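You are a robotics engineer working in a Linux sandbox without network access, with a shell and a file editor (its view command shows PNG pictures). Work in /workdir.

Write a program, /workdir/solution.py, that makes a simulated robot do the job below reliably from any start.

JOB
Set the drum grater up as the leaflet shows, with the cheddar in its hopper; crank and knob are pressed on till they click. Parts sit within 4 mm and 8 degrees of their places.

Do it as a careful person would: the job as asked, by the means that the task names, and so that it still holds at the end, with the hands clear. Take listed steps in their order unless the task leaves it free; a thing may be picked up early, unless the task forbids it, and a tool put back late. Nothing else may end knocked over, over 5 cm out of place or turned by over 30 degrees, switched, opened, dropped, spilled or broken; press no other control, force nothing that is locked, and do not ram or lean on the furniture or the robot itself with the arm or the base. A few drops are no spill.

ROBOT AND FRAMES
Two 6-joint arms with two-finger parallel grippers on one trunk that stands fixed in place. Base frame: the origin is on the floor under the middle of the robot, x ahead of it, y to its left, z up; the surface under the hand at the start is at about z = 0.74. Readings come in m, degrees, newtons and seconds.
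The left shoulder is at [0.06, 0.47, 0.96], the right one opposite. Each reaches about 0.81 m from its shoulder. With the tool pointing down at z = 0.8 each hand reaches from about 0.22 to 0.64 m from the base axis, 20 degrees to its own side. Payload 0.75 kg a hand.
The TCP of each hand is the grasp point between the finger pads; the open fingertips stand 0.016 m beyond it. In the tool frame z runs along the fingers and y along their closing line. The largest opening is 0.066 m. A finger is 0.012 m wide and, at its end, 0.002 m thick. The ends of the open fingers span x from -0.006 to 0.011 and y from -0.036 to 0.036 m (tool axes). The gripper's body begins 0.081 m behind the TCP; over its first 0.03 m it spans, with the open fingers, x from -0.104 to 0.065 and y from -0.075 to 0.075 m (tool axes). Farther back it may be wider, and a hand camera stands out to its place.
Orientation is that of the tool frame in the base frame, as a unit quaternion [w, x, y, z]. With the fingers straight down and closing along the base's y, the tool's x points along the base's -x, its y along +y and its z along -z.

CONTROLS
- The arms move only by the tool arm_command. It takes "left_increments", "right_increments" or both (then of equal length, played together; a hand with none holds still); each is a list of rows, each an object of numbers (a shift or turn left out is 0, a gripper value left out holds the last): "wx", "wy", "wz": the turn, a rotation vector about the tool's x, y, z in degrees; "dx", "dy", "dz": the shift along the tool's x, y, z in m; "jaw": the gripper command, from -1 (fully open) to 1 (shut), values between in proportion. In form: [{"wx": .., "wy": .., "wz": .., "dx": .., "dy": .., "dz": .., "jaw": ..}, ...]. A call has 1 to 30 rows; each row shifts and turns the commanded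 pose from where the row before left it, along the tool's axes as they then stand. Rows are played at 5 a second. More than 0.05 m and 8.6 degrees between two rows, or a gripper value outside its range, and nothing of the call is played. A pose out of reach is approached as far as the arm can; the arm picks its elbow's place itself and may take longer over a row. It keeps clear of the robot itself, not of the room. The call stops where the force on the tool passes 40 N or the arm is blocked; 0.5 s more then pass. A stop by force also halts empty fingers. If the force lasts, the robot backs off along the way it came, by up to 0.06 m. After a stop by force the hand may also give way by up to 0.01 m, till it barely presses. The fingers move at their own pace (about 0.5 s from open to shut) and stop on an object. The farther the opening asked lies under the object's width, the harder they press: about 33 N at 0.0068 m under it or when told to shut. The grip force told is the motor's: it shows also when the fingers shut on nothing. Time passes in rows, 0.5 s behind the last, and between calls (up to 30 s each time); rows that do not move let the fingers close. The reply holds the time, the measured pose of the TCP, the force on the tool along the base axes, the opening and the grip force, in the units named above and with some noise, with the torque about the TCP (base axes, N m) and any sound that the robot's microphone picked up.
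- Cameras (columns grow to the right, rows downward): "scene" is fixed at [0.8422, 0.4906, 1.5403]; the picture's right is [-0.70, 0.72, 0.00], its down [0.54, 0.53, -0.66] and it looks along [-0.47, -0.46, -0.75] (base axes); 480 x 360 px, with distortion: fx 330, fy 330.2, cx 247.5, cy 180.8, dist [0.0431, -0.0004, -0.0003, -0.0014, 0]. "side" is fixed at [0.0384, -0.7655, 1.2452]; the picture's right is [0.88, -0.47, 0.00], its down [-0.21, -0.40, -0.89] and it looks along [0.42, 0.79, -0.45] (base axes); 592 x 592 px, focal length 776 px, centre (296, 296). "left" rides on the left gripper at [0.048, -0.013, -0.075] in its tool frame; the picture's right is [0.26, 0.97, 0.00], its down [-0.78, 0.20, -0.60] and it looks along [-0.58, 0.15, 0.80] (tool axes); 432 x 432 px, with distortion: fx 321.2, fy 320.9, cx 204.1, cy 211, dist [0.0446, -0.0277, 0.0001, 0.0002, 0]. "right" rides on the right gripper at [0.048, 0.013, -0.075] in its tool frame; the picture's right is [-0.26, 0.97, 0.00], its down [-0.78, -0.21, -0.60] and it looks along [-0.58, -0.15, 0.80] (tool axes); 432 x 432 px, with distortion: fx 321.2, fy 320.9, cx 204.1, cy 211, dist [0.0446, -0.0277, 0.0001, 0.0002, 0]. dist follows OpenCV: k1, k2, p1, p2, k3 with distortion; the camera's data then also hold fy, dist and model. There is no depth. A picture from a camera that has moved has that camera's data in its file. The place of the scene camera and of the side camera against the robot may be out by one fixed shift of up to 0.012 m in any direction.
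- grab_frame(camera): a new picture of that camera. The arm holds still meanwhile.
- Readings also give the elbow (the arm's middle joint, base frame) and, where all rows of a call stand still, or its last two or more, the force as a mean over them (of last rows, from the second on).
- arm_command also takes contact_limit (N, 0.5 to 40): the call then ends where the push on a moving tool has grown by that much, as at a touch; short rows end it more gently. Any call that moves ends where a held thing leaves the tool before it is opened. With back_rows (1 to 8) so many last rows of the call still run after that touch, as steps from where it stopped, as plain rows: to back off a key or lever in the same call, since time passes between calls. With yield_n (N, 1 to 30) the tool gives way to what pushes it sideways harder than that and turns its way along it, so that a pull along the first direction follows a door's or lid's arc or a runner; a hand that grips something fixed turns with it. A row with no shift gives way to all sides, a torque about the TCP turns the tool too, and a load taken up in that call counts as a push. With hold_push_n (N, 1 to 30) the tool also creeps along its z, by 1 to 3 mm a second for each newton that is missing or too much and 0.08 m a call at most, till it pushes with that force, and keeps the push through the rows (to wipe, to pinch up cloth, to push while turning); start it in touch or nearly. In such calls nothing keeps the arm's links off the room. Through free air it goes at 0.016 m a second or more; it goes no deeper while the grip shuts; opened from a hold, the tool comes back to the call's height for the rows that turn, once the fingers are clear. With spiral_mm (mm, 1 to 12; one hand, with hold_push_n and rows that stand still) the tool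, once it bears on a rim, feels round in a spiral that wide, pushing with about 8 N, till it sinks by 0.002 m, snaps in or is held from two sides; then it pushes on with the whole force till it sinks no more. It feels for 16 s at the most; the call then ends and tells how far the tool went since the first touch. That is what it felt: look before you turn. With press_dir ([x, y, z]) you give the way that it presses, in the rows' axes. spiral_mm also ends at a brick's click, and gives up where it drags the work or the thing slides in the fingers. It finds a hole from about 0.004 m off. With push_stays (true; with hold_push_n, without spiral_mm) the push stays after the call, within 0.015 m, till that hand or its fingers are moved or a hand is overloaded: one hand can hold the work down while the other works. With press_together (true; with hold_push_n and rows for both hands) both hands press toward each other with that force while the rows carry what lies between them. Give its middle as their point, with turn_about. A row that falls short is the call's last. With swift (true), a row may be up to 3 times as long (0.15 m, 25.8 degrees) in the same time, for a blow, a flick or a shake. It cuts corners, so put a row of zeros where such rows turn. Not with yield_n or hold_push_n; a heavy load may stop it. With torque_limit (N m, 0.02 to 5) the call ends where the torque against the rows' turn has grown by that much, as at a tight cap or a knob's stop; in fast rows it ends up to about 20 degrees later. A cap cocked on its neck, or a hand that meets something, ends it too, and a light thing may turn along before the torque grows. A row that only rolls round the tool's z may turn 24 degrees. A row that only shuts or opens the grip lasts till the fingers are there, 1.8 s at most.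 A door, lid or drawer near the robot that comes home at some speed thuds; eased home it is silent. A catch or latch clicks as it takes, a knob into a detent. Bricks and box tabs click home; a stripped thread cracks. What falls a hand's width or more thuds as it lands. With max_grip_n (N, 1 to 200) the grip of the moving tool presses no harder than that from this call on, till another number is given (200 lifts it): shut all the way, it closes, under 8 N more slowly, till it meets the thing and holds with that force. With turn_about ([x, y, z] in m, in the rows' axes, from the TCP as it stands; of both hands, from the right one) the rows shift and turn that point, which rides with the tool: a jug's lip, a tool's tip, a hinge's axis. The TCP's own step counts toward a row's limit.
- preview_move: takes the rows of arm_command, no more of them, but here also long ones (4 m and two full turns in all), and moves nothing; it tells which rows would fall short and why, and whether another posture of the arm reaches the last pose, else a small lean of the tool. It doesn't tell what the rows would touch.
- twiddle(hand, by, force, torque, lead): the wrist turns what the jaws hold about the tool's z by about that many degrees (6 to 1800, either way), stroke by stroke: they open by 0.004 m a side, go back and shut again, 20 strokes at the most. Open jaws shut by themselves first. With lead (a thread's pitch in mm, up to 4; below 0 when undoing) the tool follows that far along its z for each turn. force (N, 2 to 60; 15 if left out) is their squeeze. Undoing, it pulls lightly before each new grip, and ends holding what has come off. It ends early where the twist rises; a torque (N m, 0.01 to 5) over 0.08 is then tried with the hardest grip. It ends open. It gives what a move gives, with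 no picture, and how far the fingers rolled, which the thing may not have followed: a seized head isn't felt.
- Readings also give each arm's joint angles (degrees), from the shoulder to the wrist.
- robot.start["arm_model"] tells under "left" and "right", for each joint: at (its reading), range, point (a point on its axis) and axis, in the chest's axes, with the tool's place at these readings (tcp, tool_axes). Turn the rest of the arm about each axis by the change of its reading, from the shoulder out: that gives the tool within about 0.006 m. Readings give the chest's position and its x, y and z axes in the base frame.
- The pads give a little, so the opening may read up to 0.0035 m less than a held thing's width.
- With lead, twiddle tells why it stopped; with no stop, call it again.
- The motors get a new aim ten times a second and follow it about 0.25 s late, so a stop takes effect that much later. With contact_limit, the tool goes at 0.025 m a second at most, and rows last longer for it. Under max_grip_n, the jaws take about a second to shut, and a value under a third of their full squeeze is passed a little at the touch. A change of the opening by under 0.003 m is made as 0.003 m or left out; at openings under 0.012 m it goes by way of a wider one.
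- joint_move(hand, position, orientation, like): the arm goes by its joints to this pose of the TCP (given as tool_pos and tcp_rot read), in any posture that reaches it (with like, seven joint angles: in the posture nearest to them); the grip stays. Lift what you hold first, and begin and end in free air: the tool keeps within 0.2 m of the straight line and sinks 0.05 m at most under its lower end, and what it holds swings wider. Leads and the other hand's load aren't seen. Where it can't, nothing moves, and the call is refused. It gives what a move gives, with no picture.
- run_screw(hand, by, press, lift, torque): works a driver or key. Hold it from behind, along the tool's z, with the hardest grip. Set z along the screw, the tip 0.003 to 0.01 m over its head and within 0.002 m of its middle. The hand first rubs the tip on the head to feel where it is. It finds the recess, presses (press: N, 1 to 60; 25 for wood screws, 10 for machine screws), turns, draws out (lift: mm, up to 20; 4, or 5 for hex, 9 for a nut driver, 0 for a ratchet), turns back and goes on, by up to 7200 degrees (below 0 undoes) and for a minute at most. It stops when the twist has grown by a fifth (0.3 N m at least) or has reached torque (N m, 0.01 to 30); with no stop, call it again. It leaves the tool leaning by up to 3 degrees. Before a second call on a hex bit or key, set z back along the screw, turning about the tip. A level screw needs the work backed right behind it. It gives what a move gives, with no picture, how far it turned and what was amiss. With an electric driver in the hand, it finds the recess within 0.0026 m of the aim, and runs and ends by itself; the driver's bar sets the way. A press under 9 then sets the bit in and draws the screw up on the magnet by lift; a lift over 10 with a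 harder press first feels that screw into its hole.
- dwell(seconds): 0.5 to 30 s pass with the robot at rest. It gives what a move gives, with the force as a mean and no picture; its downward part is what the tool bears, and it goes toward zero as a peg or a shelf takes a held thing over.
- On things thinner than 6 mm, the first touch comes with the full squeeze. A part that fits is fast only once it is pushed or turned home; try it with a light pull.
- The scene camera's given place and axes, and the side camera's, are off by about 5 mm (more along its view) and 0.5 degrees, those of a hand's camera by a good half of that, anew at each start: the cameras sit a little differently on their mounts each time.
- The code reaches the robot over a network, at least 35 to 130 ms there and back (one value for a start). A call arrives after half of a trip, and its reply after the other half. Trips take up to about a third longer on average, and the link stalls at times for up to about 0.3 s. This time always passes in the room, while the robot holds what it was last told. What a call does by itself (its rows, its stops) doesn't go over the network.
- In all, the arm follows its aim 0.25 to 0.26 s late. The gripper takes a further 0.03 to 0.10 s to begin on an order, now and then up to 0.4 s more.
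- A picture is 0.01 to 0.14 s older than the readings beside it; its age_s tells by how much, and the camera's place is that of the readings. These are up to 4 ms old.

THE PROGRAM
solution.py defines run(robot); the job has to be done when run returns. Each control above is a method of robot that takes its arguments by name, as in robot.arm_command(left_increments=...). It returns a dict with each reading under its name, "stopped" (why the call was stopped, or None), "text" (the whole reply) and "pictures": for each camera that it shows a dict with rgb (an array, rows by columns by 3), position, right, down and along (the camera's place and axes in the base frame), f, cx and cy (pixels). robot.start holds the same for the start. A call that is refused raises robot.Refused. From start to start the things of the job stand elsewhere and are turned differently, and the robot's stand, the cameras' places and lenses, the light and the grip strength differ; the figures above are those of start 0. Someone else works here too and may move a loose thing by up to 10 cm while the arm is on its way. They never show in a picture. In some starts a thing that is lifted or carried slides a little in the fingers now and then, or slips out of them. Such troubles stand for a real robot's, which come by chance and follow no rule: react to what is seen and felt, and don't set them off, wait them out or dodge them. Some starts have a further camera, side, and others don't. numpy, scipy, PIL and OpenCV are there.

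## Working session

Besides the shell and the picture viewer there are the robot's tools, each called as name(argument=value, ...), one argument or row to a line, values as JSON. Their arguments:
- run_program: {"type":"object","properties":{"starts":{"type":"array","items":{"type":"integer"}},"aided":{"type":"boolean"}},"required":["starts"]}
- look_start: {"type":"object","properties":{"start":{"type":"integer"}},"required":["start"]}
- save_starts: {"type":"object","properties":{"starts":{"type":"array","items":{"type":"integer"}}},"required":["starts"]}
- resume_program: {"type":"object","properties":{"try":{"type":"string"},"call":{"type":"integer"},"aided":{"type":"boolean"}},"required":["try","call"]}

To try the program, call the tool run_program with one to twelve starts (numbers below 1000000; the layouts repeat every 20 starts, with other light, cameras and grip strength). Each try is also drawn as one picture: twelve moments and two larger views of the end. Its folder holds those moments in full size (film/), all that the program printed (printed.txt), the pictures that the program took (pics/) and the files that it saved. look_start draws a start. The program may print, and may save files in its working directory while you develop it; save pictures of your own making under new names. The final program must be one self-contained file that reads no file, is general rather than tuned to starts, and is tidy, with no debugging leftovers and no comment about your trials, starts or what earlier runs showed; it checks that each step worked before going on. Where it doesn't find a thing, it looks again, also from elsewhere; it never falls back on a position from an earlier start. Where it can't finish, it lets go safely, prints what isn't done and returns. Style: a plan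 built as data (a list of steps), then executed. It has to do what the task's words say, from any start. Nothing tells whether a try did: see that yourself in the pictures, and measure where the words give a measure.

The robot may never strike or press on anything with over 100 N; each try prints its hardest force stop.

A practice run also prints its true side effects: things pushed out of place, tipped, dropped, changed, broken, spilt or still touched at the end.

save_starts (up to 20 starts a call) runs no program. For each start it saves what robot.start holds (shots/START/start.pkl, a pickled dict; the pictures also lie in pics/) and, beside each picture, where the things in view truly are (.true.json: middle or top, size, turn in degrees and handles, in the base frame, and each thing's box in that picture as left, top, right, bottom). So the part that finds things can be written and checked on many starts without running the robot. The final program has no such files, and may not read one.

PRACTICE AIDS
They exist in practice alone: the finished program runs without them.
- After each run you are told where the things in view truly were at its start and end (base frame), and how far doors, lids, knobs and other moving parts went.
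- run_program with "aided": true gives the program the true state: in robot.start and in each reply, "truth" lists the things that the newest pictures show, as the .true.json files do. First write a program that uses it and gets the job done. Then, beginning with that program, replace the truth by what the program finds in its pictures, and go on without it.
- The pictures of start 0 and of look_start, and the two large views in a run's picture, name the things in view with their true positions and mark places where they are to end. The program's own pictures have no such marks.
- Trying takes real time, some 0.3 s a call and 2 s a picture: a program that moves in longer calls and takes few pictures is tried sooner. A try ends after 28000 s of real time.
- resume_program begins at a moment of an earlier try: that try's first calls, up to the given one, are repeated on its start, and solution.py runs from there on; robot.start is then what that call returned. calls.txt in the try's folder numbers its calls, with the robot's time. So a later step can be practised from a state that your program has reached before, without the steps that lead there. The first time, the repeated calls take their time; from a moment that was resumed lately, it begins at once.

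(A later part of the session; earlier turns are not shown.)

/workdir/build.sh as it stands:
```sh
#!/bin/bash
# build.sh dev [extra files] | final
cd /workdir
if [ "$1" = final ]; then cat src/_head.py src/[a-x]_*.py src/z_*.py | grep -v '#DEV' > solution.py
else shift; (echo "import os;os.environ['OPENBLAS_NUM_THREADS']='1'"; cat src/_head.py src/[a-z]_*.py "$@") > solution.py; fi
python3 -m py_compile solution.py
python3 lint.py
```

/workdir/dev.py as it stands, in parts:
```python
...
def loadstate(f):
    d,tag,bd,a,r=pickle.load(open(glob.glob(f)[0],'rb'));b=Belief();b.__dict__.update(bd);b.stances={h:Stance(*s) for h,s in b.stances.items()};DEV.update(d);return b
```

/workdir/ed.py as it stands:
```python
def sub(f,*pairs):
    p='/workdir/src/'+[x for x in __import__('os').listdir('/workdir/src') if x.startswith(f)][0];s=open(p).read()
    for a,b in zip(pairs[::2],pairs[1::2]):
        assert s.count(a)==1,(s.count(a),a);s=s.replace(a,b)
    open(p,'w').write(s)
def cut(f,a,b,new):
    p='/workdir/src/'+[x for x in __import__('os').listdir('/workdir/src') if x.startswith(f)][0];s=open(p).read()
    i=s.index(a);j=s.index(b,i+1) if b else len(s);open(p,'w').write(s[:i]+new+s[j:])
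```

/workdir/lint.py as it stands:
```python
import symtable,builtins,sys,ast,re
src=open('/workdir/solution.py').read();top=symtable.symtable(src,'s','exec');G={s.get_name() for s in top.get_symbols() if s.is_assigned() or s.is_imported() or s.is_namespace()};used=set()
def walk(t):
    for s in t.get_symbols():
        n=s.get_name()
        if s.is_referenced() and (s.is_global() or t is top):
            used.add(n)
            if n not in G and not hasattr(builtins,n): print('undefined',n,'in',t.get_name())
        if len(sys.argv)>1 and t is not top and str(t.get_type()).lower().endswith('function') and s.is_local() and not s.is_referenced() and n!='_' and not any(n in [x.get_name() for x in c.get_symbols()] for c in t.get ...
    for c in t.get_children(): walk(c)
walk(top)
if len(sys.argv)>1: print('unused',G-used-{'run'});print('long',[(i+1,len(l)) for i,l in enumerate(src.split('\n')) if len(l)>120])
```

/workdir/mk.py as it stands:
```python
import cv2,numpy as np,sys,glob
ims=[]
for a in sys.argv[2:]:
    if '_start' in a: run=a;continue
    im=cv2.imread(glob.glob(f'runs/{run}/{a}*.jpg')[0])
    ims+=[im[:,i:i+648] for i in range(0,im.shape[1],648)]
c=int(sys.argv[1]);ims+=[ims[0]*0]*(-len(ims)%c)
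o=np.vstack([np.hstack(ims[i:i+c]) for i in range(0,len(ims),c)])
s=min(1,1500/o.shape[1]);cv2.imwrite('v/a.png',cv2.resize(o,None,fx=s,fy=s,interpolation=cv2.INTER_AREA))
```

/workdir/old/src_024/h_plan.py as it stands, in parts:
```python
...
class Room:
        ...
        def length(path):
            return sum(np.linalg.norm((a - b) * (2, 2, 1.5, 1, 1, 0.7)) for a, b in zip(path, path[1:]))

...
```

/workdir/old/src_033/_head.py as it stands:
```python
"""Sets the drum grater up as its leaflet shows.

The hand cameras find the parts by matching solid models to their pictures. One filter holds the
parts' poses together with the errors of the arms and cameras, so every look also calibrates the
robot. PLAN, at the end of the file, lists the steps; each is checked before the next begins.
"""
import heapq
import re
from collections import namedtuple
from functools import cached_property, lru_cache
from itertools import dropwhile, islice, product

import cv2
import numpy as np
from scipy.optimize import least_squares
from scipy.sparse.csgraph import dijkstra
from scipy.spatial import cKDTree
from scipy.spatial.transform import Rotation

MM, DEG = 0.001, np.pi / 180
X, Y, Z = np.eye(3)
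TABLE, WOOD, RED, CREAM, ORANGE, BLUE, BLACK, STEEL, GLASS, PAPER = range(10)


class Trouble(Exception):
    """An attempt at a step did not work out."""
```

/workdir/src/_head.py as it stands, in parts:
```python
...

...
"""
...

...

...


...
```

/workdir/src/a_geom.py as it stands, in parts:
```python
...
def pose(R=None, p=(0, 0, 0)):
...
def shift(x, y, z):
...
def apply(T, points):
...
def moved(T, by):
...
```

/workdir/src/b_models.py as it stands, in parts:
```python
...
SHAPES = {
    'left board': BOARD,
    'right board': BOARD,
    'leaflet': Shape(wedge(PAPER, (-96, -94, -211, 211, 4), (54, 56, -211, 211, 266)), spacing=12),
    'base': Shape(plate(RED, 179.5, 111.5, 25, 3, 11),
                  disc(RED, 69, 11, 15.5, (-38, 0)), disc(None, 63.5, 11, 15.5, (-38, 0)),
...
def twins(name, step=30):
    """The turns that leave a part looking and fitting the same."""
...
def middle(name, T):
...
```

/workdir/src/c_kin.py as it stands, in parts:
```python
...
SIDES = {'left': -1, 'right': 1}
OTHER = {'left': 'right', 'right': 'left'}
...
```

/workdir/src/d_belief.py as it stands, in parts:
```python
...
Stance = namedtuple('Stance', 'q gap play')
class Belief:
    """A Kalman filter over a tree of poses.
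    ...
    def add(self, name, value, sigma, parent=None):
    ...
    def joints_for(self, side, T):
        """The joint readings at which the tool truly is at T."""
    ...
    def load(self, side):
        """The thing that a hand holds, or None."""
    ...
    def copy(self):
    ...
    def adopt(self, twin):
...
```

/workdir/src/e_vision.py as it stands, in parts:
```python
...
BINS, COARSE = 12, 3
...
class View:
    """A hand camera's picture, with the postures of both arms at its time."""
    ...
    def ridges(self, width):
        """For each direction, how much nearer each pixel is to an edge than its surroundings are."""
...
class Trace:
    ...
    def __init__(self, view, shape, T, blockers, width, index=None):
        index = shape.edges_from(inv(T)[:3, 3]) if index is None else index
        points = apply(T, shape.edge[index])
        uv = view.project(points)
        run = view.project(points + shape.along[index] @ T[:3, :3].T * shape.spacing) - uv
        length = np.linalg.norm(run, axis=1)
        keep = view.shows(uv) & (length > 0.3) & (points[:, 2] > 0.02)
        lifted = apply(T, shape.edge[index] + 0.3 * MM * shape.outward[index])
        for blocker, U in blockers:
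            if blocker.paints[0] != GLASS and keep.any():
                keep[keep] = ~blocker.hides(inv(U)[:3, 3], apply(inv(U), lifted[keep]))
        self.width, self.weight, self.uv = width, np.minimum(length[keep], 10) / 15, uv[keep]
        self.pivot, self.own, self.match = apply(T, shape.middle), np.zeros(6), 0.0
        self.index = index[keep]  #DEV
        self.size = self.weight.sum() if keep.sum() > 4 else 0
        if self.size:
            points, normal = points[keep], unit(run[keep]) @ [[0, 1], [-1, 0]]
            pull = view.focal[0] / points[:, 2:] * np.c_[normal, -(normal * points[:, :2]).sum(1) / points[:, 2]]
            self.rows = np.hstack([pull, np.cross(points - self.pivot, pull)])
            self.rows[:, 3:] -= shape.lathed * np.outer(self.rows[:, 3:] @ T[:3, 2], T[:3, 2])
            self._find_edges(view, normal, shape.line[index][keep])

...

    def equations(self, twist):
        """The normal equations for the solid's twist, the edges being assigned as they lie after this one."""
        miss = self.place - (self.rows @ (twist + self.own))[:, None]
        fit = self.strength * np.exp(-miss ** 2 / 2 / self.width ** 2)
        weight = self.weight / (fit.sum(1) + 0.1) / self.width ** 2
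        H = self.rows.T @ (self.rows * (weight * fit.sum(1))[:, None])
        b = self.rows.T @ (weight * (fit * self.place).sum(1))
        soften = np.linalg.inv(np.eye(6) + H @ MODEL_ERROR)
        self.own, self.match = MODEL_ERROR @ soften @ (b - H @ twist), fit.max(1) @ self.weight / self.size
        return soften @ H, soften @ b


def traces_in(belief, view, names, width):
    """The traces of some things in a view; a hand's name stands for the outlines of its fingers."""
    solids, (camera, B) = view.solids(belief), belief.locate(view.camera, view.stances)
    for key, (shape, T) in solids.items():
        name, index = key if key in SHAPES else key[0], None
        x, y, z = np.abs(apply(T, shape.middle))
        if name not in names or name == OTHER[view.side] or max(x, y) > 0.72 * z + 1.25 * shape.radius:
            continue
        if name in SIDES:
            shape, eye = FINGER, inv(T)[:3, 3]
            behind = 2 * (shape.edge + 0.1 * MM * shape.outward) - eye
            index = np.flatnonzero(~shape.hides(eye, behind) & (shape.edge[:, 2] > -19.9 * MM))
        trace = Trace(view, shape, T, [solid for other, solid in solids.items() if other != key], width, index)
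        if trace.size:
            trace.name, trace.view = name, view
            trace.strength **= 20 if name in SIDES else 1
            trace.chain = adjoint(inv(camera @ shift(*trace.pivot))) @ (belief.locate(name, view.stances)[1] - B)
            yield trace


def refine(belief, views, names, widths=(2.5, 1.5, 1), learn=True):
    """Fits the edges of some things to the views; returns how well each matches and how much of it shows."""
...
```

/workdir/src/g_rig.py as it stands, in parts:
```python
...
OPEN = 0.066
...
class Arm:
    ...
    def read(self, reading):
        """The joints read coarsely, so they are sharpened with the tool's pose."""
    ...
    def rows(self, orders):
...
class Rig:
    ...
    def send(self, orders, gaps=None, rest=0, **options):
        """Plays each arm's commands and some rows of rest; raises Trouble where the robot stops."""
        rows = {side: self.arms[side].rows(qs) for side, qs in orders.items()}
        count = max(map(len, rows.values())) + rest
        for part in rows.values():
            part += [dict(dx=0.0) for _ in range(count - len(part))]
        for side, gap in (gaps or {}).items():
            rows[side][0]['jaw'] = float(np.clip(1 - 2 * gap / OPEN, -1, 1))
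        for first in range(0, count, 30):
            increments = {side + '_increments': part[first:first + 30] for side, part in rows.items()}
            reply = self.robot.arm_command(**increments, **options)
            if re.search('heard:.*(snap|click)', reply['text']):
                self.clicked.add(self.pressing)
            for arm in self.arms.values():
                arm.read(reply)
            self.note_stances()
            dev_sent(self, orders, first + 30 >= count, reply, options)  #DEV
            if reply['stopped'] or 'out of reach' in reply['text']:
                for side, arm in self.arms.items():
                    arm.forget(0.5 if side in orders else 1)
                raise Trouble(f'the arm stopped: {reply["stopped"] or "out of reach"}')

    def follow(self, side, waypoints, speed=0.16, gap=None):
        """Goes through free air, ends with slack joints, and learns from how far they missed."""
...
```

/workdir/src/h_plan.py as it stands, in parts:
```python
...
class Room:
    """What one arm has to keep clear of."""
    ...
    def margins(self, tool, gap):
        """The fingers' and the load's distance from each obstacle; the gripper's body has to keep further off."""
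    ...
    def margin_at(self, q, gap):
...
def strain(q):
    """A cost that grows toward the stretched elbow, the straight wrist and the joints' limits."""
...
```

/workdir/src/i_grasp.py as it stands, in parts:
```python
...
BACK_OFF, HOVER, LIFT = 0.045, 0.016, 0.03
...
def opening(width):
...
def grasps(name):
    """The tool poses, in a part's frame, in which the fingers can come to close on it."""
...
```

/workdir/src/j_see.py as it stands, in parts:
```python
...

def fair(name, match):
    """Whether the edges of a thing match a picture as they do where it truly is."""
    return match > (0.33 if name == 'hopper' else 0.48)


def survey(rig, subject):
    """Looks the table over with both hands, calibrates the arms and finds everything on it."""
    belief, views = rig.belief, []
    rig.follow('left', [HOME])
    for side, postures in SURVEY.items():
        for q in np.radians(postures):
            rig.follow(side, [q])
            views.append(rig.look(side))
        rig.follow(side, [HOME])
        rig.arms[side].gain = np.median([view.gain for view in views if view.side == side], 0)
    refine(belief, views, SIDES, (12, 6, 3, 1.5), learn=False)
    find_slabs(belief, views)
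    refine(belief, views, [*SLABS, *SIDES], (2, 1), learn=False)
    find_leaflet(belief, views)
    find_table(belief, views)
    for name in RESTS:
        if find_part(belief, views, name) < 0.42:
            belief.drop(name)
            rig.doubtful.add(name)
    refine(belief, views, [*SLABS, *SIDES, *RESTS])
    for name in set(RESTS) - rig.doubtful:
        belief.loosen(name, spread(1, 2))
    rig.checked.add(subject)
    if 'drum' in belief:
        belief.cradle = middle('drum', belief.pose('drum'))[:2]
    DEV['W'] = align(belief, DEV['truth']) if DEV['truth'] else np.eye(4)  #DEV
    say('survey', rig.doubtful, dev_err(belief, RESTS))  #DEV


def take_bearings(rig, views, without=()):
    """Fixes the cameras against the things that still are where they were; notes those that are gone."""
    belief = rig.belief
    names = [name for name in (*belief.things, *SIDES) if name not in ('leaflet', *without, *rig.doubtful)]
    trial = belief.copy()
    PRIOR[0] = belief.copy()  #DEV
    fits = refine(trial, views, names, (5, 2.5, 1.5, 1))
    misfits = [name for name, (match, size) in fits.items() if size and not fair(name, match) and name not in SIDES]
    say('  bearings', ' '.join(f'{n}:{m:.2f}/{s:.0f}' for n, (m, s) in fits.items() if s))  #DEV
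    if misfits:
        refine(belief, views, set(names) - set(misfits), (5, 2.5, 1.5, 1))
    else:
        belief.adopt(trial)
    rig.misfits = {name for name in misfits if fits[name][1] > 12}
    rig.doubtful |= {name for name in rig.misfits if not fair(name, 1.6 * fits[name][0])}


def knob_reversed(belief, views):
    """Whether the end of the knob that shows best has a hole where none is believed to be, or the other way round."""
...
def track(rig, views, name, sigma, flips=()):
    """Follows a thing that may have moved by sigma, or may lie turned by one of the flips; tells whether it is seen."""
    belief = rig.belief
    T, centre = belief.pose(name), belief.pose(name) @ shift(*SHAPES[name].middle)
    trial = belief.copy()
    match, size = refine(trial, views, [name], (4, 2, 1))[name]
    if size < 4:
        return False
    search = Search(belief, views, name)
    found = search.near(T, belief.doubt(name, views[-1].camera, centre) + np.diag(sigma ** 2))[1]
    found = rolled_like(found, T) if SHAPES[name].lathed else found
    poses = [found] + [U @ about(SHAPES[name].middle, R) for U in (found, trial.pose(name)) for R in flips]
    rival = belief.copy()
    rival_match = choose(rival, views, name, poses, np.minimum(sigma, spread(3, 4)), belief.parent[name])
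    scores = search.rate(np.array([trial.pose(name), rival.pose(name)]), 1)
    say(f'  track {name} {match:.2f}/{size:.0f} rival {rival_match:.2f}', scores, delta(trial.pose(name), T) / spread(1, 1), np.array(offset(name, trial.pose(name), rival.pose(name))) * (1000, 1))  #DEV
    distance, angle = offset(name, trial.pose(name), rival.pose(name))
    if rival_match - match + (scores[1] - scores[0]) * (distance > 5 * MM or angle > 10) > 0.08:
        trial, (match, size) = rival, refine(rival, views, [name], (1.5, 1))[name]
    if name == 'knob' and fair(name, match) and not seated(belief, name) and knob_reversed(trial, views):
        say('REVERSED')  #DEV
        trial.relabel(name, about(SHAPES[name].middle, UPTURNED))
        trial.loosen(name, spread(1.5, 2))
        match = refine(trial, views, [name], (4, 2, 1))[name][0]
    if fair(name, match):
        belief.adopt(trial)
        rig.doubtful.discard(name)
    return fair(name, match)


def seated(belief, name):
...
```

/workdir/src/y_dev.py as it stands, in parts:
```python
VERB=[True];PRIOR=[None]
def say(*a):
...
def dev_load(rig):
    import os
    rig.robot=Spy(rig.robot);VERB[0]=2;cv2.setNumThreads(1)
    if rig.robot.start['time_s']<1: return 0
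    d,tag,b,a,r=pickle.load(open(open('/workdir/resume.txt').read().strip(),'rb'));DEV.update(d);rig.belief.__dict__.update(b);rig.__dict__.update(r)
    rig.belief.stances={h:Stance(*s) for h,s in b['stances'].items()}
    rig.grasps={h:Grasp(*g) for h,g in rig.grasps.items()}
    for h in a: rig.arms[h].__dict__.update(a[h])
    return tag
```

```bash
cd /workdir && cat > e.py <<'EOF'
from ed import *
cut('j_', "def fair(name, match):", "def survey(", '''def likeness(belief, views, name, match):
    """How well the edges of a thing match some views; this is over 1 where it truly is."""
    if name != 'hopper':
        return match / 0.48
    # Mere grain matches the faint hopper fairly well, so its walls have to stand out from their surroundings.
    total, size = 8, 6
    for trace in (trace for view in views for trace in traces_in(belief, view, [name], 1)):
        weight = trace.weight * (SHAPES[name].edge[trace.index, 2] > 0.014)
        total, size = total + weight @ trace.prominence() / 0.22, size + weight.sum()
    return min(total / size, match / 0.33)


''')
sub('j_', '''    misfits = [name for name, (match, size) in fits.items() if size and not fair(name, match) and name not in SIDES]
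''', '''    scores = {name: likeness(trial, views, name, match) for name, (match, size) in fits.items() if size}
    misfits = [name for name, score in scores.items() if score < 1 and name not in SIDES]
''', "say('  bearings', ' '.join(f'{n}:{m:.2f}/{s:.0f}' for n, (m, s) in fits.items() if s))", "say('  bearings', ' '.join(f'{n}:{m:.2f}/{s:.0f}' for n, (m, s) in fits.items() if s), f\"HL {scores.get('hopper', 9):.2f}\")",
"if not fair(name, 1.6 * fits[name][0])}", "if scores[name] < 0.62}",
"if name == 'knob' and fair(name, match) and not seated(belief, name) and knob_reversed(trial, views):", "if name == 'knob' and match > 0.48 and not seated(belief, name) and knob_reversed(trial, views):",
'''    if fair(name, match):
        belief.adopt(trial)
        rig.doubtful.discard(name)
    return fair(name, match)
''', '''    say('  likeness', name, round(likeness(trial, views, name, match), 2))  #DEV
    if likeness(trial, views, name, match) < 1:
        return False
    belief.adopt(trial)
    rig.doubtful.discard(name)
    return True
''')
sub('e_', '''        self.width, self.weight, self.uv = width, np.minimum(length[keep], 10) / 15, uv[keep]
        self.pivot, self.own, self.match = apply(T, shape.middle), np.zeros(6), 0.0
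        self.index = index[keep]  #DEV
''', '''        self.index, self.weight, self.uv = index[keep], np.minimum(length[keep], 10) / 15, uv[keep]
        self.view, self.width, self.pivot, self.own, self.match = view, width, apply(T, shape.middle), np.zeros(6), 0.0
''', "            trace.name, trace.view = name, view\n", "            trace.name = name\n",
'''    def equations(self, twist):''', '''    def prominence(self):
        """How far the picture's edge at each point stands out from its surroundings."""
        way = np.round(np.arctan2(self.rows[:, 1], self.rows[:, 0]) * BINS / np.pi).astype(int) % BINS
        column, row = np.round(self.uv).astype(int).T
        return self.view.ridges(1)[way, row, column] / 120

    def equations(self, twist):''')
sub('g_', '''                self.clicked.add(self.pressing)
''', '''                self.clicked.add(self.pressing)
            if re.search('heard:.*thud', reply['text']):
                self.doubtful |= {name for name in ('hopper', 'pusher') if seated(self.belief, name)}
''')
EOF
python3 e.py; cat > t44.py <<'EOF'
from dev import *
VERB[0]=0
for f in sorted(glob.glob(f'runs/{sys.argv[1]}*/[0-9]*.pk')):
    if 'given' in f: continue
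    d,vs,TR=pickle.load(open(f,'rb'))
    if 'hopper' not in d['value']: continue
    b=Belief();b.__dict__.update(d);b.stances={h:Stance(*s) for h,s in b.stances.items()}
    V=[View(p['side'],p,{h:Stance(*s) for h,s in p['st'].items()}) for p in vs]
    m,s=refine(b.copy(),V,['hopper'],(1,))['hopper']
    if s>4: print(f[5:],b.parent['hopper'],f'{m:.2f} {s:.0f} {likeness(b,V,"hopper",m):.2f} {likeness(b,V,"hopper",1):.2f}',flush=True)
EOF
(timeout 560 python3 t44.py '03[01]' > t44a.txt & timeout 560 python3 t44.py '0[23][29]' > t44b.txt; wait); cat t44a.txt t44b.txt > t44.txt; wc -l t44.txt; sort -k6 -n t44.txt | head -30
```

```text
1118 t44.txt
032_start32/052_base.pk None 0.30 16 0.54 0.54
029_start4/520_examine_drum.pk None 0.25 28 0.70 0.70
029_start4/487_examine_drum.pk None 0.16 28 0.47 0.73
029_start4/551_examine_drum.pk None 0.19 28 0.56 0.75
032_start29/232_obs_crank.pk None 0.28 10 0.76 0.76
032_start29/303_obs_knob.pk None 0.40 27 0.78 0.78
032_start32/143_obs_post.pk None 0.46 42 0.81 0.81
032_start32/136_obs_post.pk None 0.39 11 0.86 0.86
032_start37/274_obs_knob.pk None 0.45 17 0.86 0.86
032_start29/306_obs_knob.pk None 0.41 31 1.00 1.00
031_start27/417_obs_pusher.pk barrel 0.54 89 1.01 1.01
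032_start34/113_examine_barrel.pk None 0.52 5 1.03 1.03
030_start19/233_examine_crank.pk None 0.42 65 1.09 1.09
032_start36/344_obs_knob.pk None 0.48 22 1.14 1.14
030_start19/340_obs_knob.pk None 0.42 10 1.15 1.15
030_start3/239_obs_crank.pk None 0.32 28 0.98 1.15
032_start34/092_obs_post.pk None 0.39 88 1.19 1.19
030_start19/350_obs_.pk None 0.41 73 1.20 1.20
030_start19/194_examine_drum.pk None 0.50 27 1.22 1.22
032_start37/338_examine_cheddar.pk barrel 0.55 4 1.22 1.22
029_start16/318_obs_knob.pk None 0.45 47 1.23 1.23
029_start4/535_obs_knob.pk None 0.57 11 1.23 1.23
032_start34/155_obs_barrel.pk None 0.59 22 1.24 1.24
029_start4/502_obs_knob.pk None 0.56 11 1.25 1.25
029_start4/546_examine_barrel.pk None 0.53 23 1.25 1.25
030_start19/343_obs_.pk None 0.42 69 1.25 1.25
031_start35/054_examine_bowl.pk None 0.54 23 1.25 1.25
029_start4/471_obs_knob.pk None 0.59 10 1.28 1.28
029_start4/566_obs_knob.pk None 0.51 12 1.28 1.28
030_start1/338_obs_knob.pk None 0.44 18 1.28 1.28
```

```bash
cd /workdir && python3 mk.py 4 031_start27 414 417 425; grep barrel t44.txt | awk '$2=="barrel"' | sort -k6 -n | head -8
```

```text
031_start27/417_obs_pusher.pk barrel 0.54 89 1.01 1.01
032_start37/338_examine_cheddar.pk barrel 0.55 4 1.22 1.22
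030_start1/423_obs_cheddar.pk barrel 0.54 191 1.40 1.40
032_start30/379_obs_cheddar.pk barrel 0.51 163 1.43 1.43
031_start31/467_obs_pusher.pk barrel 0.58 95 1.44 1.44
031_start35/404_obs_cheddar.pk barrel 0.51 116 1.48 1.48
029_start18/426_examine_knob.pk barrel 0.58 44 1.51 1.51
029_start18/402_obs_pusher.pk barrel 0.57 107 1.52 1.52
```

View /workdir/v/a.png

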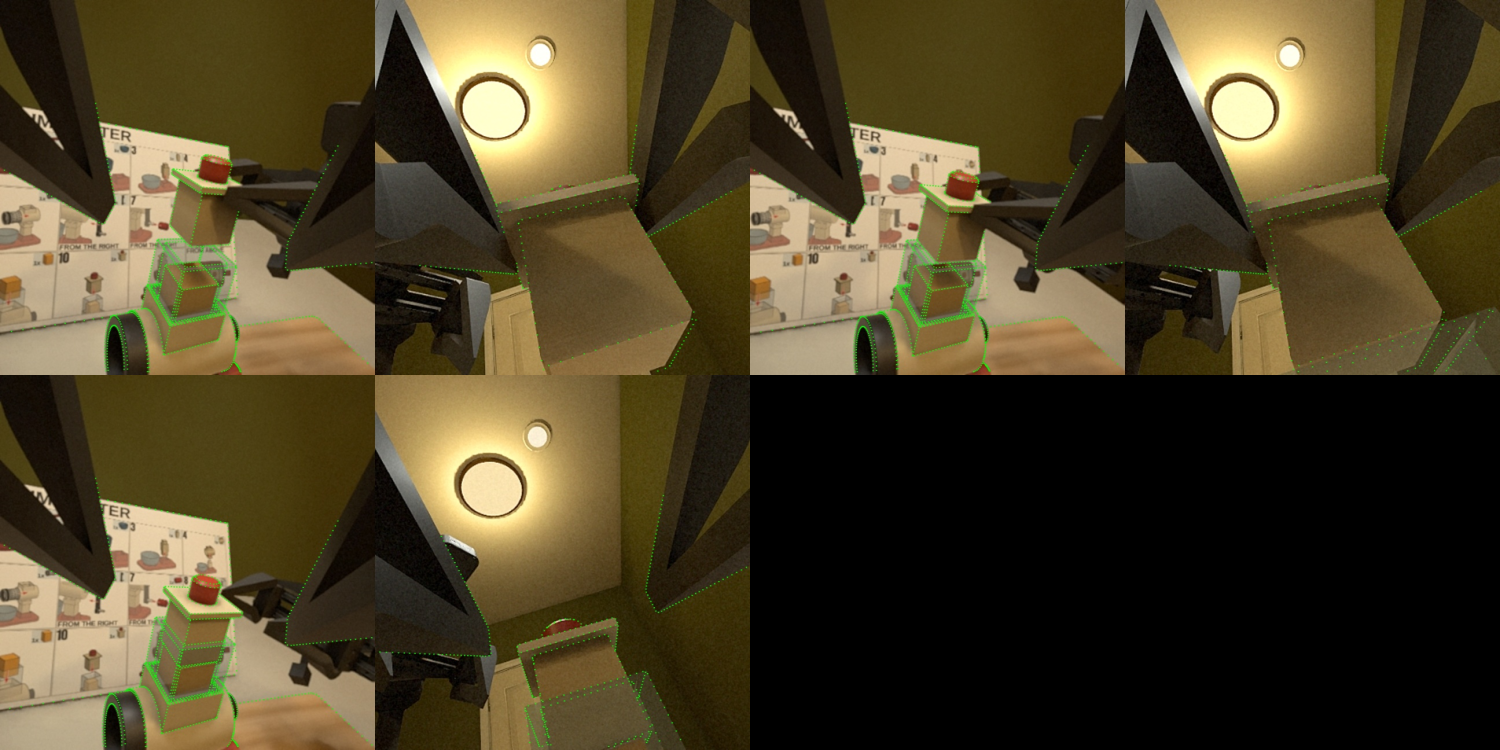

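```bash
cd /workdir && cat > e.py <<'EOF'
from ed import *
cut('j_', "    # Mere grain matches", "def survey(", '''    # Mere grain matches the faint hopper fairly well, so while it is empty its walls also have to stand out.
    total, size = 8, 6
    for view in [] if seated(belief, 'cheddar') else views:
        for trace in traces_in(belief, view, [name], 1):
            weight = trace.weight * (SHAPES[name].edge[trace.index, 2] > 0.014)
            total, size = total + weight @ trace.prominence() / 0.22, size + weight.sum()
    return min(total / size, match / 0.33)


''')
sub('y_', "    return tag\n", "    if os.path.exists('/workdir/inject.py'): exec(open('/workdir/inject.py').read())\n    return tag\n")
EOF
python3 e.py; ./build.sh dev; grep "== state" runs/031_start26/log.txt | tail -9; cat resume.txt; python3 - <<'EOF'
from dev import *
b=loadstate('runs/031_start26/state_346.pk');print({h:np.degrees(s.q) for h,s in b.stances.items()}, middle('hopper',b.pose('hopper')), b.pose('right'), Room(b,'right').margin_at(b.stances['right'].q,OPEN))
EOF
```

```text
== state crank call 303 t 614.2 cpu 104 wall 829
== state hopper call 319 t 652.9 cpu 110 wall 868
== state hopper call 332 t 682.1 cpu 114 wall 898
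== state cheddar call 346 t 709.8 cpu 119 wall 936
== state cheddar call 358 t 740.1 cpu 125 wall 966
== state pusher call 373 t 766.2 cpu 129 wall 1006
== state pusher call 384 t 792.1 cpu 133 wall 1034
== state grater call 406 t 832.9 cpu 137 wall 1088
== state end call 419 t 871.5 cpu 145 wall 1132
/workdir/runs/025_start1/state_310.pk
{'left': array([  31.61,   45.39,   60.11,   54.51,   84.61, -102.8 ]), 'right': array([  81.89,   52.71,   81.81, -103.31,   92.12,  130.8 ])} [ 0.39 -0.    0.92] [[ 0.17  0.05  0.98  0.33]
 [-0.02  1.   -0.05  0.  ]
 [-0.98 -0.01  0.17  0.92]
 [ 0.    0.    0.    1.  ]] -0.02088366746902466
```

```bash
cd /workdir && echo /workdir/runs/031_start26/state_346.pk > resume.txt && cat > inject.py <<'EOF'
rig.follow('right', list(np.radians([[55.9, 25.5, 80.5, -67., 76.1, 103.6], [34.5, 33.3, 79.7, -29., 72.2, 65.6]])), gap=OPEN)
EOF
```

```text
(no output)
```

resume_program(
  try="031_start26",
  call=346,
  aided=true,
)

```text
start 26: the program ran to its end; ended at 1088 s after 149 calls; force stops 0; side effects: none; picture: runs/036_start26/film.png
truly, at the start (base frame, m): grater base middle [0.424, 0.051, 0.757], turned -70.0 degrees; grater post middle [0.381, -0.351, 0.791], turned -129.0 degrees; grater barrel middle [0.354, 0.246, 0.798], turned 142.0 degrees; grating drum middle [0.307, 0.368, 0.779], turned 90.0 degrees; grater hopper middle [0.525, -0.227, 0.763], turned -93.0 degrees; cheddar block middle [0.505, -0.331, 0.756], turned -30.0 degrees; grater pusher middle [0.343, -0.278, 0.782], turned 178.0 degrees; small blue bowl middle [0.421, 0.437, 0.775], turned 25.0 degrees; grater crank middle [0.296, -0.127, 0.764], turned 0.0 degrees; grater knob middle [0.283, -0.209, 0.764], turned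 0.0 degrees; prep board middle [0.349, -0.217, 0.746], turned -90.0 degrees; prep board middle [0.366, 0.32, 0.75], turned -90.0 degrees; grater leaflet middle [0.624, 0.055, 0.873], turned -90.0 degrees
truly, at the end (base frame, m): grater base middle [0.393, 0.037, 0.757], turned -93.0 degrees; grater post middle [0.391, -0.003, 0.791], turned 87.0 degrees; grater barrel middle [0.391, -0.006, 0.86], turned -92.0 degrees; grating drum middle [0.391, -0.006, 0.863], turned 174.0 degrees; grater hopper middle [0.479, -0.056, 0.768], turned -145.0 degrees; cheddar block middle [0.505, -0.331, 0.756], turned -30.0 degrees; grater pusher middle [0.343, -0.278, 0.782], turned 178.0 degrees; small blue bowl middle [0.395, 0.075, 0.775], turned 155.0 degrees; grater crank middle [0.389, -0.062, 0.832], turned 174.0 degrees; grater knob middle [0.388, -0.073, 0.801], turned -2.0 degrees; prep board middle [0.366, 0.32, 0.75], turned -90.0 degrees; prep board middle [0.349, -0.217, 0.746], turned -90.0 degrees
Trouble: the hopper is not seen in its seat
Trouble: the crank is not seen in its seat
Trouble: the crank is not seen in its seat
Trouble: there is no way to handle the hopper
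Trouble: there is no way to handle the hopper
Trouble: there is no way to handle the hopper
Trouble: there is no way to handle the hopper
Trouble: there is no way to handle the hopper
Trouble: there is no way to handle the hopper
Trouble: there is no way to handle the hopper
Not done: set the hopper in the barrel; put the cheddar into the hopper; set the pusher on the cheddar; look the grater over
```

```bash
cd /workdir && grep -v "steer" runs/036_start26/log.txt | cut -c1-220 | head -90; ls runs/036_start26/*.jpg | tr '\n' ' '
```

```text
  !! 347 None heard: thud
== state cheddar call 347 t 714.9 cpu 1 wall 487
doubt hopper
  bearings right board:0.80/10 right:0.76/36 HL 9.00
  track base 0.70/70 rival 0.68 [0.23 0.24] [ 0.49  0.07 -0.   -0.    0.   -0.32] [0.23 0.19]
  likeness base 1.45
 slab base[0.6 0.5 1.7] tilt 0.0/0
  bearings right board:0.78/19 pusher:0.84/12 base:0.73/88 bowl:0.82/123 barrel:0.82/189 drum:0.68/71 crank:0.56/26 knob:0.31/13 left:0.91/35 right:0.84/36 HL 9.00
  choose post [0.96 0.43 0.44]
  track post 0.95/20 rival 0.96 [0.58 0.58] [ 0.58  0.92 -0.11  0.04 -0.03  0.03] [0.91 0.34]
  likeness post 1.98
 examine 353 post True post[0.4 0.3 0.1] tilt 0.0/0
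FIT post 0.3 0.1
  bearings left board:0.99/8 right board:0.77/16 cheddar:0.94/10 base:0.66/75 bowl:0.73/58 post:0.91/27 drum:0.84/40 crank:0.41/45 knob:0.18/18 left:0.97/35 right:0.90/36 HL 9.00
  choose barrel [0.79 0.57 0.57]
  track barrel 0.79/179 rival 0.79 [0.67 0.69] [ 0.29  0.29 -0.04  0.   -0.   -0.01] [0.29 0.11]
  likeness barrel 1.65
 examine 358 barrel True barrel[ 0.5 -0.8  0.3] tilt 0.2/0
FIT barrel 0.3 0.3
  bearings left board:0.95/13 right board:0.87/18 cheddar:0.93/10 pusher:0.88/23 base:0.82/10 bowl:0.84/19 post:0.99/2 barrel:0.86/216 drum:0.79/22 crank:0.91/12 left:0.93/35 right:0.92/36 HL 9.00
  choose hopper [0.38 0.28 0.29 0.34 0.36 0.31 0.31 0.31 0.33 0.32 0.33]
  track hopper 0.40/271 rival 0.38 [-0.06  0.01] [-0.2   0.14  0.02  0.03 -0.37  0.07] [2.97 8.24]
  likeness hopper 0.45
 examine 364 hopper False hopper[-87.5  53.6 154.3] tilt 0.6/90
TROUBLE 364 the hopper is not seen in its seat 
== state hopper call 365 t 774.3 cpu 16 wall 533
doubt knob
  bearings left board:0.91/5 right board:0.76/14 cheddar:0.93/13 left:0.90/35 HL 9.00
  track base 0.78/64 rival 0.77 [0.51 0.54] [ 0.12 -0.14 -0.    0.    0.   -0.05] [0.26 0.05]
  likeness base 1.62
 slab base[ 0.5 -0.1  1.7] tilt 0.0/0
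  bearings left board:0.92/7 right board:0.81/22 cheddar:0.81/7 base:0.67/101 bowl:0.83/113 barrel:0.79/186 drum:0.71/59 crank:0.45/58 left:0.93/35 right:0.75/37 HL 9.00
  choose post [0.96 0.46 0.48]
  track post 0.96/25 rival 0.96 [0.69 0.68] [-0.11 -0.21  0.01 -0.01  0.   -0.26] [0.15 0.99]
  likeness post 1.99
 examine 371 post True post[ 0.2 -0.1  0.1] tilt 0.1/0
FIT post 0.3 0.3
  bearings left board:0.79/8 right board:0.79/17 cheddar:0.92/10 base:0.71/65 bowl:0.79/96 post:0.94/29 drum:0.85/35 crank:0.61/39 left:0.85/70 HL 9.00
  choose barrel [0.82 0.6  0.6 ]
  track barrel 0.82/200 rival 0.82 [0.75 0.76] [ 0.08 -0.1   0.   -0.01  0.03  0.1 ] [0.12 0.11]
  likeness barrel 1.7
 examine 375 barrel True barrel[ 0.5 -0.1  0.3] tilt 0.2/0
FIT barrel 0.5 0.2
  bearings right board:0.86/29 cheddar:0.80/10 base:0.82/46 bowl:0.83/102 post:0.94/20 barrel:0.89/160 crank:0.17/5 left:0.85/70 HL 9.00
  choose drum [0.64 0.35 0.33]
  track drum 0.64/113 rival 0.64 [0.52 0.5 ] [-0.22 -0.06  0.03 -0.07  0.04  0.24] [0.72 0.67]
  likeness drum 1.33
 examine 379 drum True drum[-0.  -0.9  1. ] tilt 89.8/90
FIT drum 0.9 0.3
  bearings left board:0.95/10 right board:0.96/26 base:0.57/89 bowl:0.78/36 post:0.88/22 barrel:0.70/207 drum:0.71/4 right:0.76/73 HL 9.00
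  track crank 0.52/88 rival 0.81 [0.25 0.59] [ 0.85 -0.54 -0.02 -0.23 -2.03 -0.09] [ 7.99 14.63]
  likeness crank 1.68
 examine 383 crank True crank[0.1 0.  0.3] tilt 89.7/90
FIT crank 7.2 12.6
TROUBLE 383 the crank is not seen in its seat 
doubt hopper
  bearings left board:0.93/23 right board:0.97/28 cheddar:0.93/10 pusher:0.83/20 base:0.98/15 bowl:0.78/12 barrel:0.84/215 drum:0.63/29 left:0.90/35 right:0.71/37 HL 9.00
  choose hopper [0.4  0.34 0.37 0.35 0.33 0.3  0.35 0.36 0.32 0.36 0.36]
  track hopper 0.43/239 rival 0.40 [0.01 0.05] [-0.41  0.89 -0.84  1.35 -1.59  0.55] [3.26 5.37]
  likeness hopper 0.8
  found hopper [0.25 0.23 0.22 0.21]
  choose hopper [0.4  0.5  0.95 0.98 0.5  0.54 0.47 0.49 0.94 0.96]
 examine 389 hopper False hopper[-87.4  53.5 154.3] tilt 0.2/90
  bearings left board:0.88/11 right board:0.95/71 cheddar:0.90/8 pusher:0.87/21 base:0.74/110 bowl:0.78/119 post:0.93/17 barrel:0.82/261 drum:0.79/60 crank:0.87/49 left:0.94/70 right:0.93/37 HL 9.00
  found hopper [0.62 0.61 0.6  0.59]
  choose hopper [0.57 0.48 0.57 0.48 0.54 0.48 0.56 0.49]
  bearings left board:0.94/7 right board:0.95/27 cheddar:0.92/10 base:0.81/43 bowl:0.83/31 post:0.99/2 barrel:0.90/91 drum:0.60/37 crank:0.86/6 left:0.84/35 right:0.84/37 HL 9.00
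  choose hopper [0.59 0.47 0.37 0.4  0.38 0.42 0.46 0.36 0.4  0.38 0.43]
  track hopper 0.60/208 rival 0.59 [0.65 0.64] [ 0.13  0.25 -0.49 -0.74  1.18 -0.64] [0.05 0.02]
  likeness hopper 1.8
 examine 400 hopper True hopper[-0.2  0.3  0.8] tilt 90.4/90
== state crank call 400 t 881.3 cpu 47 wall 629
doubt knob
  bearings left board:0.79/5 right board:0.88/14 cheddar:0.94/13 hopper:0.55/14 left:0.87/35 HL 1.35
  track base 0.78/64 rival 0.78 [0.54 0.58] [ 0.04 -0.04 -0.   -0.    0.   -0.01] [0.43 0.08]
  likeness base 1.62
 slab base[0.4 0.  1.7] tilt 0.0/0
  bearings left board:0.94/7 right board:0.81/23 cheddar:0.89/8 base:0.69/109 bowl:0.84/114 barrel:0.81/186 drum:0.72/59 crank:0.81/60 hopper:0.53/142 left:0.92/35 right:0.74/37 HL 1.60
  choose post [0.95 0.48 0.49]
  track post 0.95/31 rival 0.95 [0.73 0.7 ] [-0.   -0.01  0.02 -0.    0.   -0.2 ] [0.15 0.87]
  likeness post 1.97
 examine 406 post True post[0.1 0.  0.1] tilt 0.0/0
FIT post 0.3 0.1
  bearings right board:0.67/23 cheddar:0.92/10 base:0.80/55 bowl:0.85/65 post:0.96/25 drum:0.88/38 crank:0.89/36 hopper:0.54/35 left:0.90/70 HL 1.20
  choose barrel [0.86 0.61 0.61]
  track barrel 0.86/180 rival 0.86 [0.78 0.77] [-0.19 -0.03  0.02 -0.03  0.02  0.1 ] [0.1  0.12]
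  likeness barrel 1.78
 examine 410 barrel True barrel[ 0.6 -0.8  0.3] tilt 0.1/0
FIT barrel 0.5 0.2
  bearings right board:0.90/30 cheddar:0.89/15 pusher:0.86/14 base:0.79/47 bowl:0.85/87 post:0.93/19 barrel:0.88/164 crank:0.87/9 hopper:0.68/25 left:0.87/70 HL 1.82
runs/036_start26/349_base.jpg runs/036_start26/353_examine_post.jpg runs/036_start26/358_examine_barrel.jpg runs/036_start26/364_examine_hopper.jpg runs/036_start26/367_base.jpg runs/036_start26/371_examine_post.jpg runs/036_start26/375_examine_barrel.jpg runs/036_start26/379_examine_drum.jpg runs/036_start26/383_examine_crank.jpg runs/036_start26/389_examine_hopper.jpg runs/036_start26/400_examine_hopper.jpg runs/036_start26/402_base.jpg runs/036_start26/406_examine_post.jpg runs/036_start26/410_examine_barrel.jpg runs/036_start26/414_examine_drum.jpg runs/036_start26/418_examine_crank.jpg runs/036_start26/423_examine_knob.jpg runs/036_start26/425_obs_.jpg runs/036_start26/435_examine_knob.jpg runs/036_start26/437_obs_.jpg runs/036_start26/446_examine_knob.jpg runs/036_start26/448_obs_.jpg runs/036_start26/457_examine_knob.jpg runs/036_start26/461_examine_hopper.jpg runs/036_start26/466_examine_hopper.jpg runs/036_start26/471_examine_hopper.jpg runs/036_start26/476_examine_hopper.jpg runs/036_start26/481_examine_hopper.jpg runs/036_start26/486_examine_hopper.jpg runs/036_start26/491_examine_hopper.jpg 
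```

View /workdir/runs/036_start26/film.png

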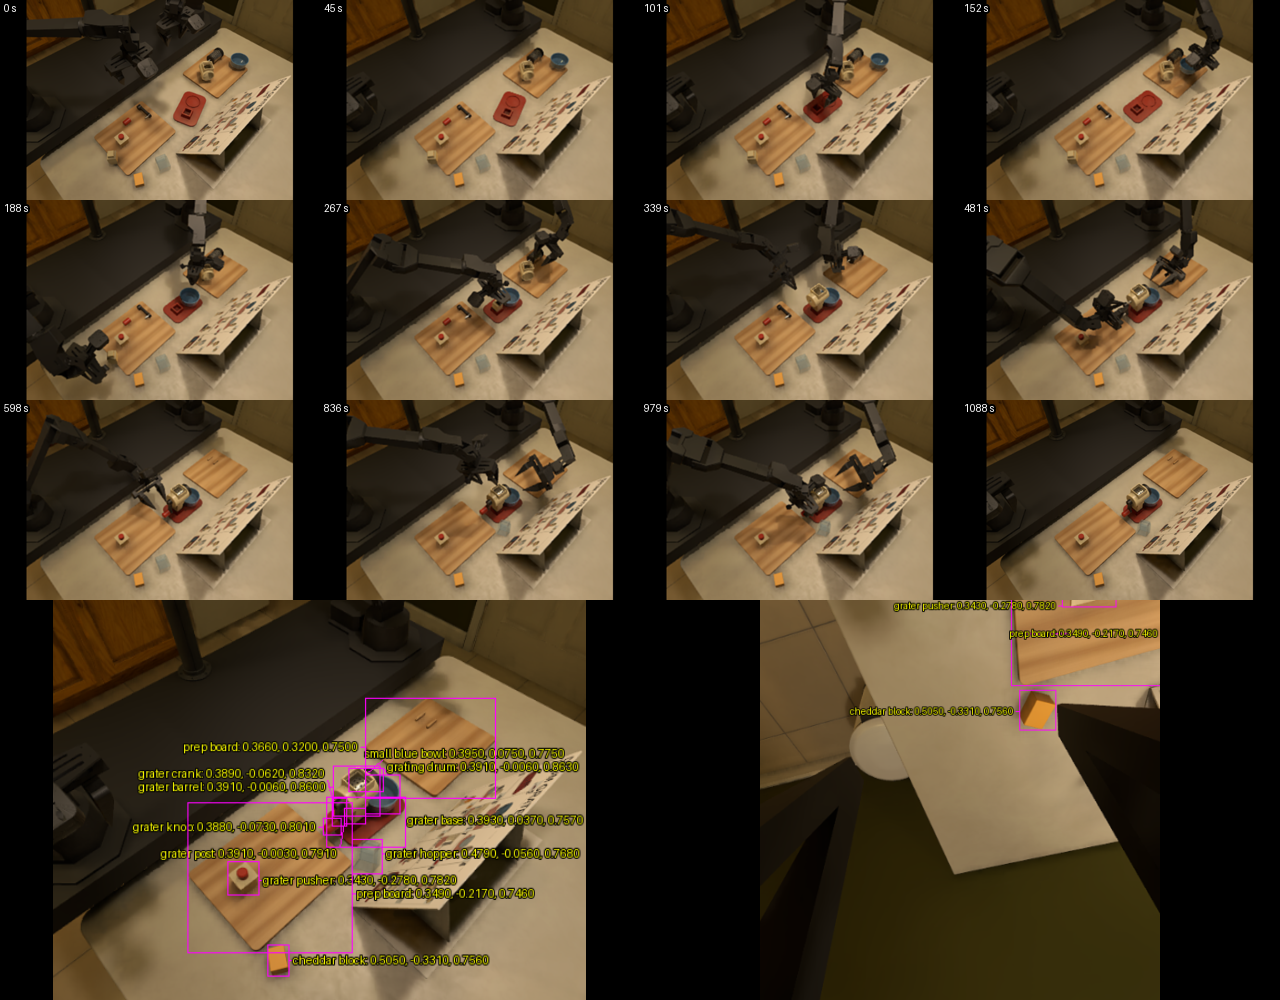

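```bash
cd /workdir && rm inject.py; ls runs/036_start26/state*; cat > t45.py <<'EOF'
from dev import *
b=loadstate(sys.argv[1]);name=sys.argv[2]
T=b.pose(name);print(T, b.pose('leaflet'))
alln=[*b.things,'stand','table'];out=[]
for side in SIDES:
    room=Room(b,side,(name,OTHER[side]))
    for tw in twins(name,15):
        for g in grasps(name):
            U=T@tw@g.tool
            st=max(strain(b.joints_for(side,V)) for V in (U,U@shift(0,0,-BACK_OFF),moved(U,LIFT*Z)))
            m=np.min([room.margins(V,opening(g.width)) for V in (U,U@shift(0,0,-.02),moved(U,LIFT*Z))],0)
            out.append((m.min()*1000,side,st,g.width,U[:3,2],[*room.solids,'limb','table'][m.argmin()]))
out.sort(key=lambda o:-o[0])
for o in out[:14]: print(*o)
print()
for o in [o for o in out if o[2]<99][:14]: print(*o)
EOF
python3 t45.py runs/036_start26/state_467.pk hopper
```

```text
runs/036_start26/state_347.pk
runs/036_start26/state_365.pk
runs/036_start26/state_400.pk
runs/036_start26/state_457.pk
runs/036_start26/state_462.pk
runs/036_start26/state_467.pk
runs/036_start26/state_472.pk
runs/036_start26/state_477.pk
runs/036_start26/state_482.pk
runs/036_start26/state_487.pk
runs/036_start26/state_492.pk
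[[ 0.78  0.22  0.58  0.46]
 [ 0.56  0.15 -0.81 -0.03]
 [-0.27  0.96 -0.    0.77]
 [ 0.    0.    0.    1.  ]] [[ 1.   -0.   -0.    0.62]
 [ 0.    1.   -0.    0.06]
 [ 0.    0.    1.    0.74]
 [ 0.    0.    0.    1.  ]]
0.05928152799606311 left inf 0.046 [-0.22 -0.15 -0.96] leaflet
0.05928152799606311 right inf 0.046 [-0.22 -0.15 -0.96] leaflet
-1.6071823835372927 left inf 0.046 [-0.12 -0.29 -0.95] barrel
-1.6071823835372927 right inf 0.046 [-0.12 -0.29 -0.95] barrel
-3.522786259651184 left inf 0.046 [-0.22 -0.15 -0.96] leaflet
-3.522786259651184 right inf 0.046 [-0.22 -0.15 -0.96] leaflet
-4.68880957365036 left inf 0.046 [-0.12 -0.29 -0.95] leaflet
-4.68880957365036 right inf 0.046 [-0.12 -0.29 -0.95] leaflet
-5.2068372666835785 left inf 0.046 [-0.01 -0.42 -0.91] barrel
-5.2068372666835785 right inf 0.046 [-0.01 -0.42 -0.91] barrel
-5.232396483421326 left inf 0.046 [-0.32 -0.01 -0.95] leaflet
-5.232396483421326 right inf 0.046 [-0.32 -0.01 -0.95] leaflet
-6.057537108659744 left inf 0.046 [-0.22 -0.15 -0.96] barrel
-6.057537108659744 right inf 0.046 [-0.22 -0.15 -0.96] barrel

-7.887768507003784 left 1.632758164510195 0.046 [ 0.1  -0.54 -0.84] drum
-8.292174845933914 left 0.8725051848172165 0.046 [ 0.2  -0.64 -0.74] drum
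-8.621399238705635 left 3.70046290436585 0.046 [ 0.1  -0.54 -0.84] drum
-8.681020647287369 left 1.2759733732209093 0.046 [ 0.3  -0.72 -0.62] barrel
-8.7123112231493 left 1.4286741519428514 0.046 [ 0.3  -0.72 -0.62] barrel
-8.732349559664726 left 0.5259412634476175 0.046 [ 0.2  -0.64 -0.74] barrel
-8.770727500319481 left 0.7795776368162626 0.046 [ 0.2  -0.64 -0.74] drum
-8.775782719254494 left 0.5808457093956183 0.046 [ 0.1  -0.54 -0.84] drum
-8.998905256390572 left 0.4355140278499407 0.046 [ 0.2  -0.64 -0.74] drum
-9.006642684340477 left 0.8483784706373254 0.046 [ 0.1  -0.54 -0.84] drum
-9.084124997258186 left 1.9937882673950063 0.046 [ 0.1  -0.54 -0.84] drum
-9.340968862175941 left 0.39003166854369403 0.046 [ 0.2  -0.64 -0.74] drum
-9.477247431874275 left 0.5206435721091638 0.046 [ 0.2  -0.64 -0.74] drum
-9.789211623370647 left 1.6616972083349006 0.046 [ 0.39 -0.78 -0.48] post
```

```bash
cd /workdir && ./build.sh final && python3 lint2.py; ./build.sh dev
```

```text
defs []
attrs set()
globals set()
imports []
```

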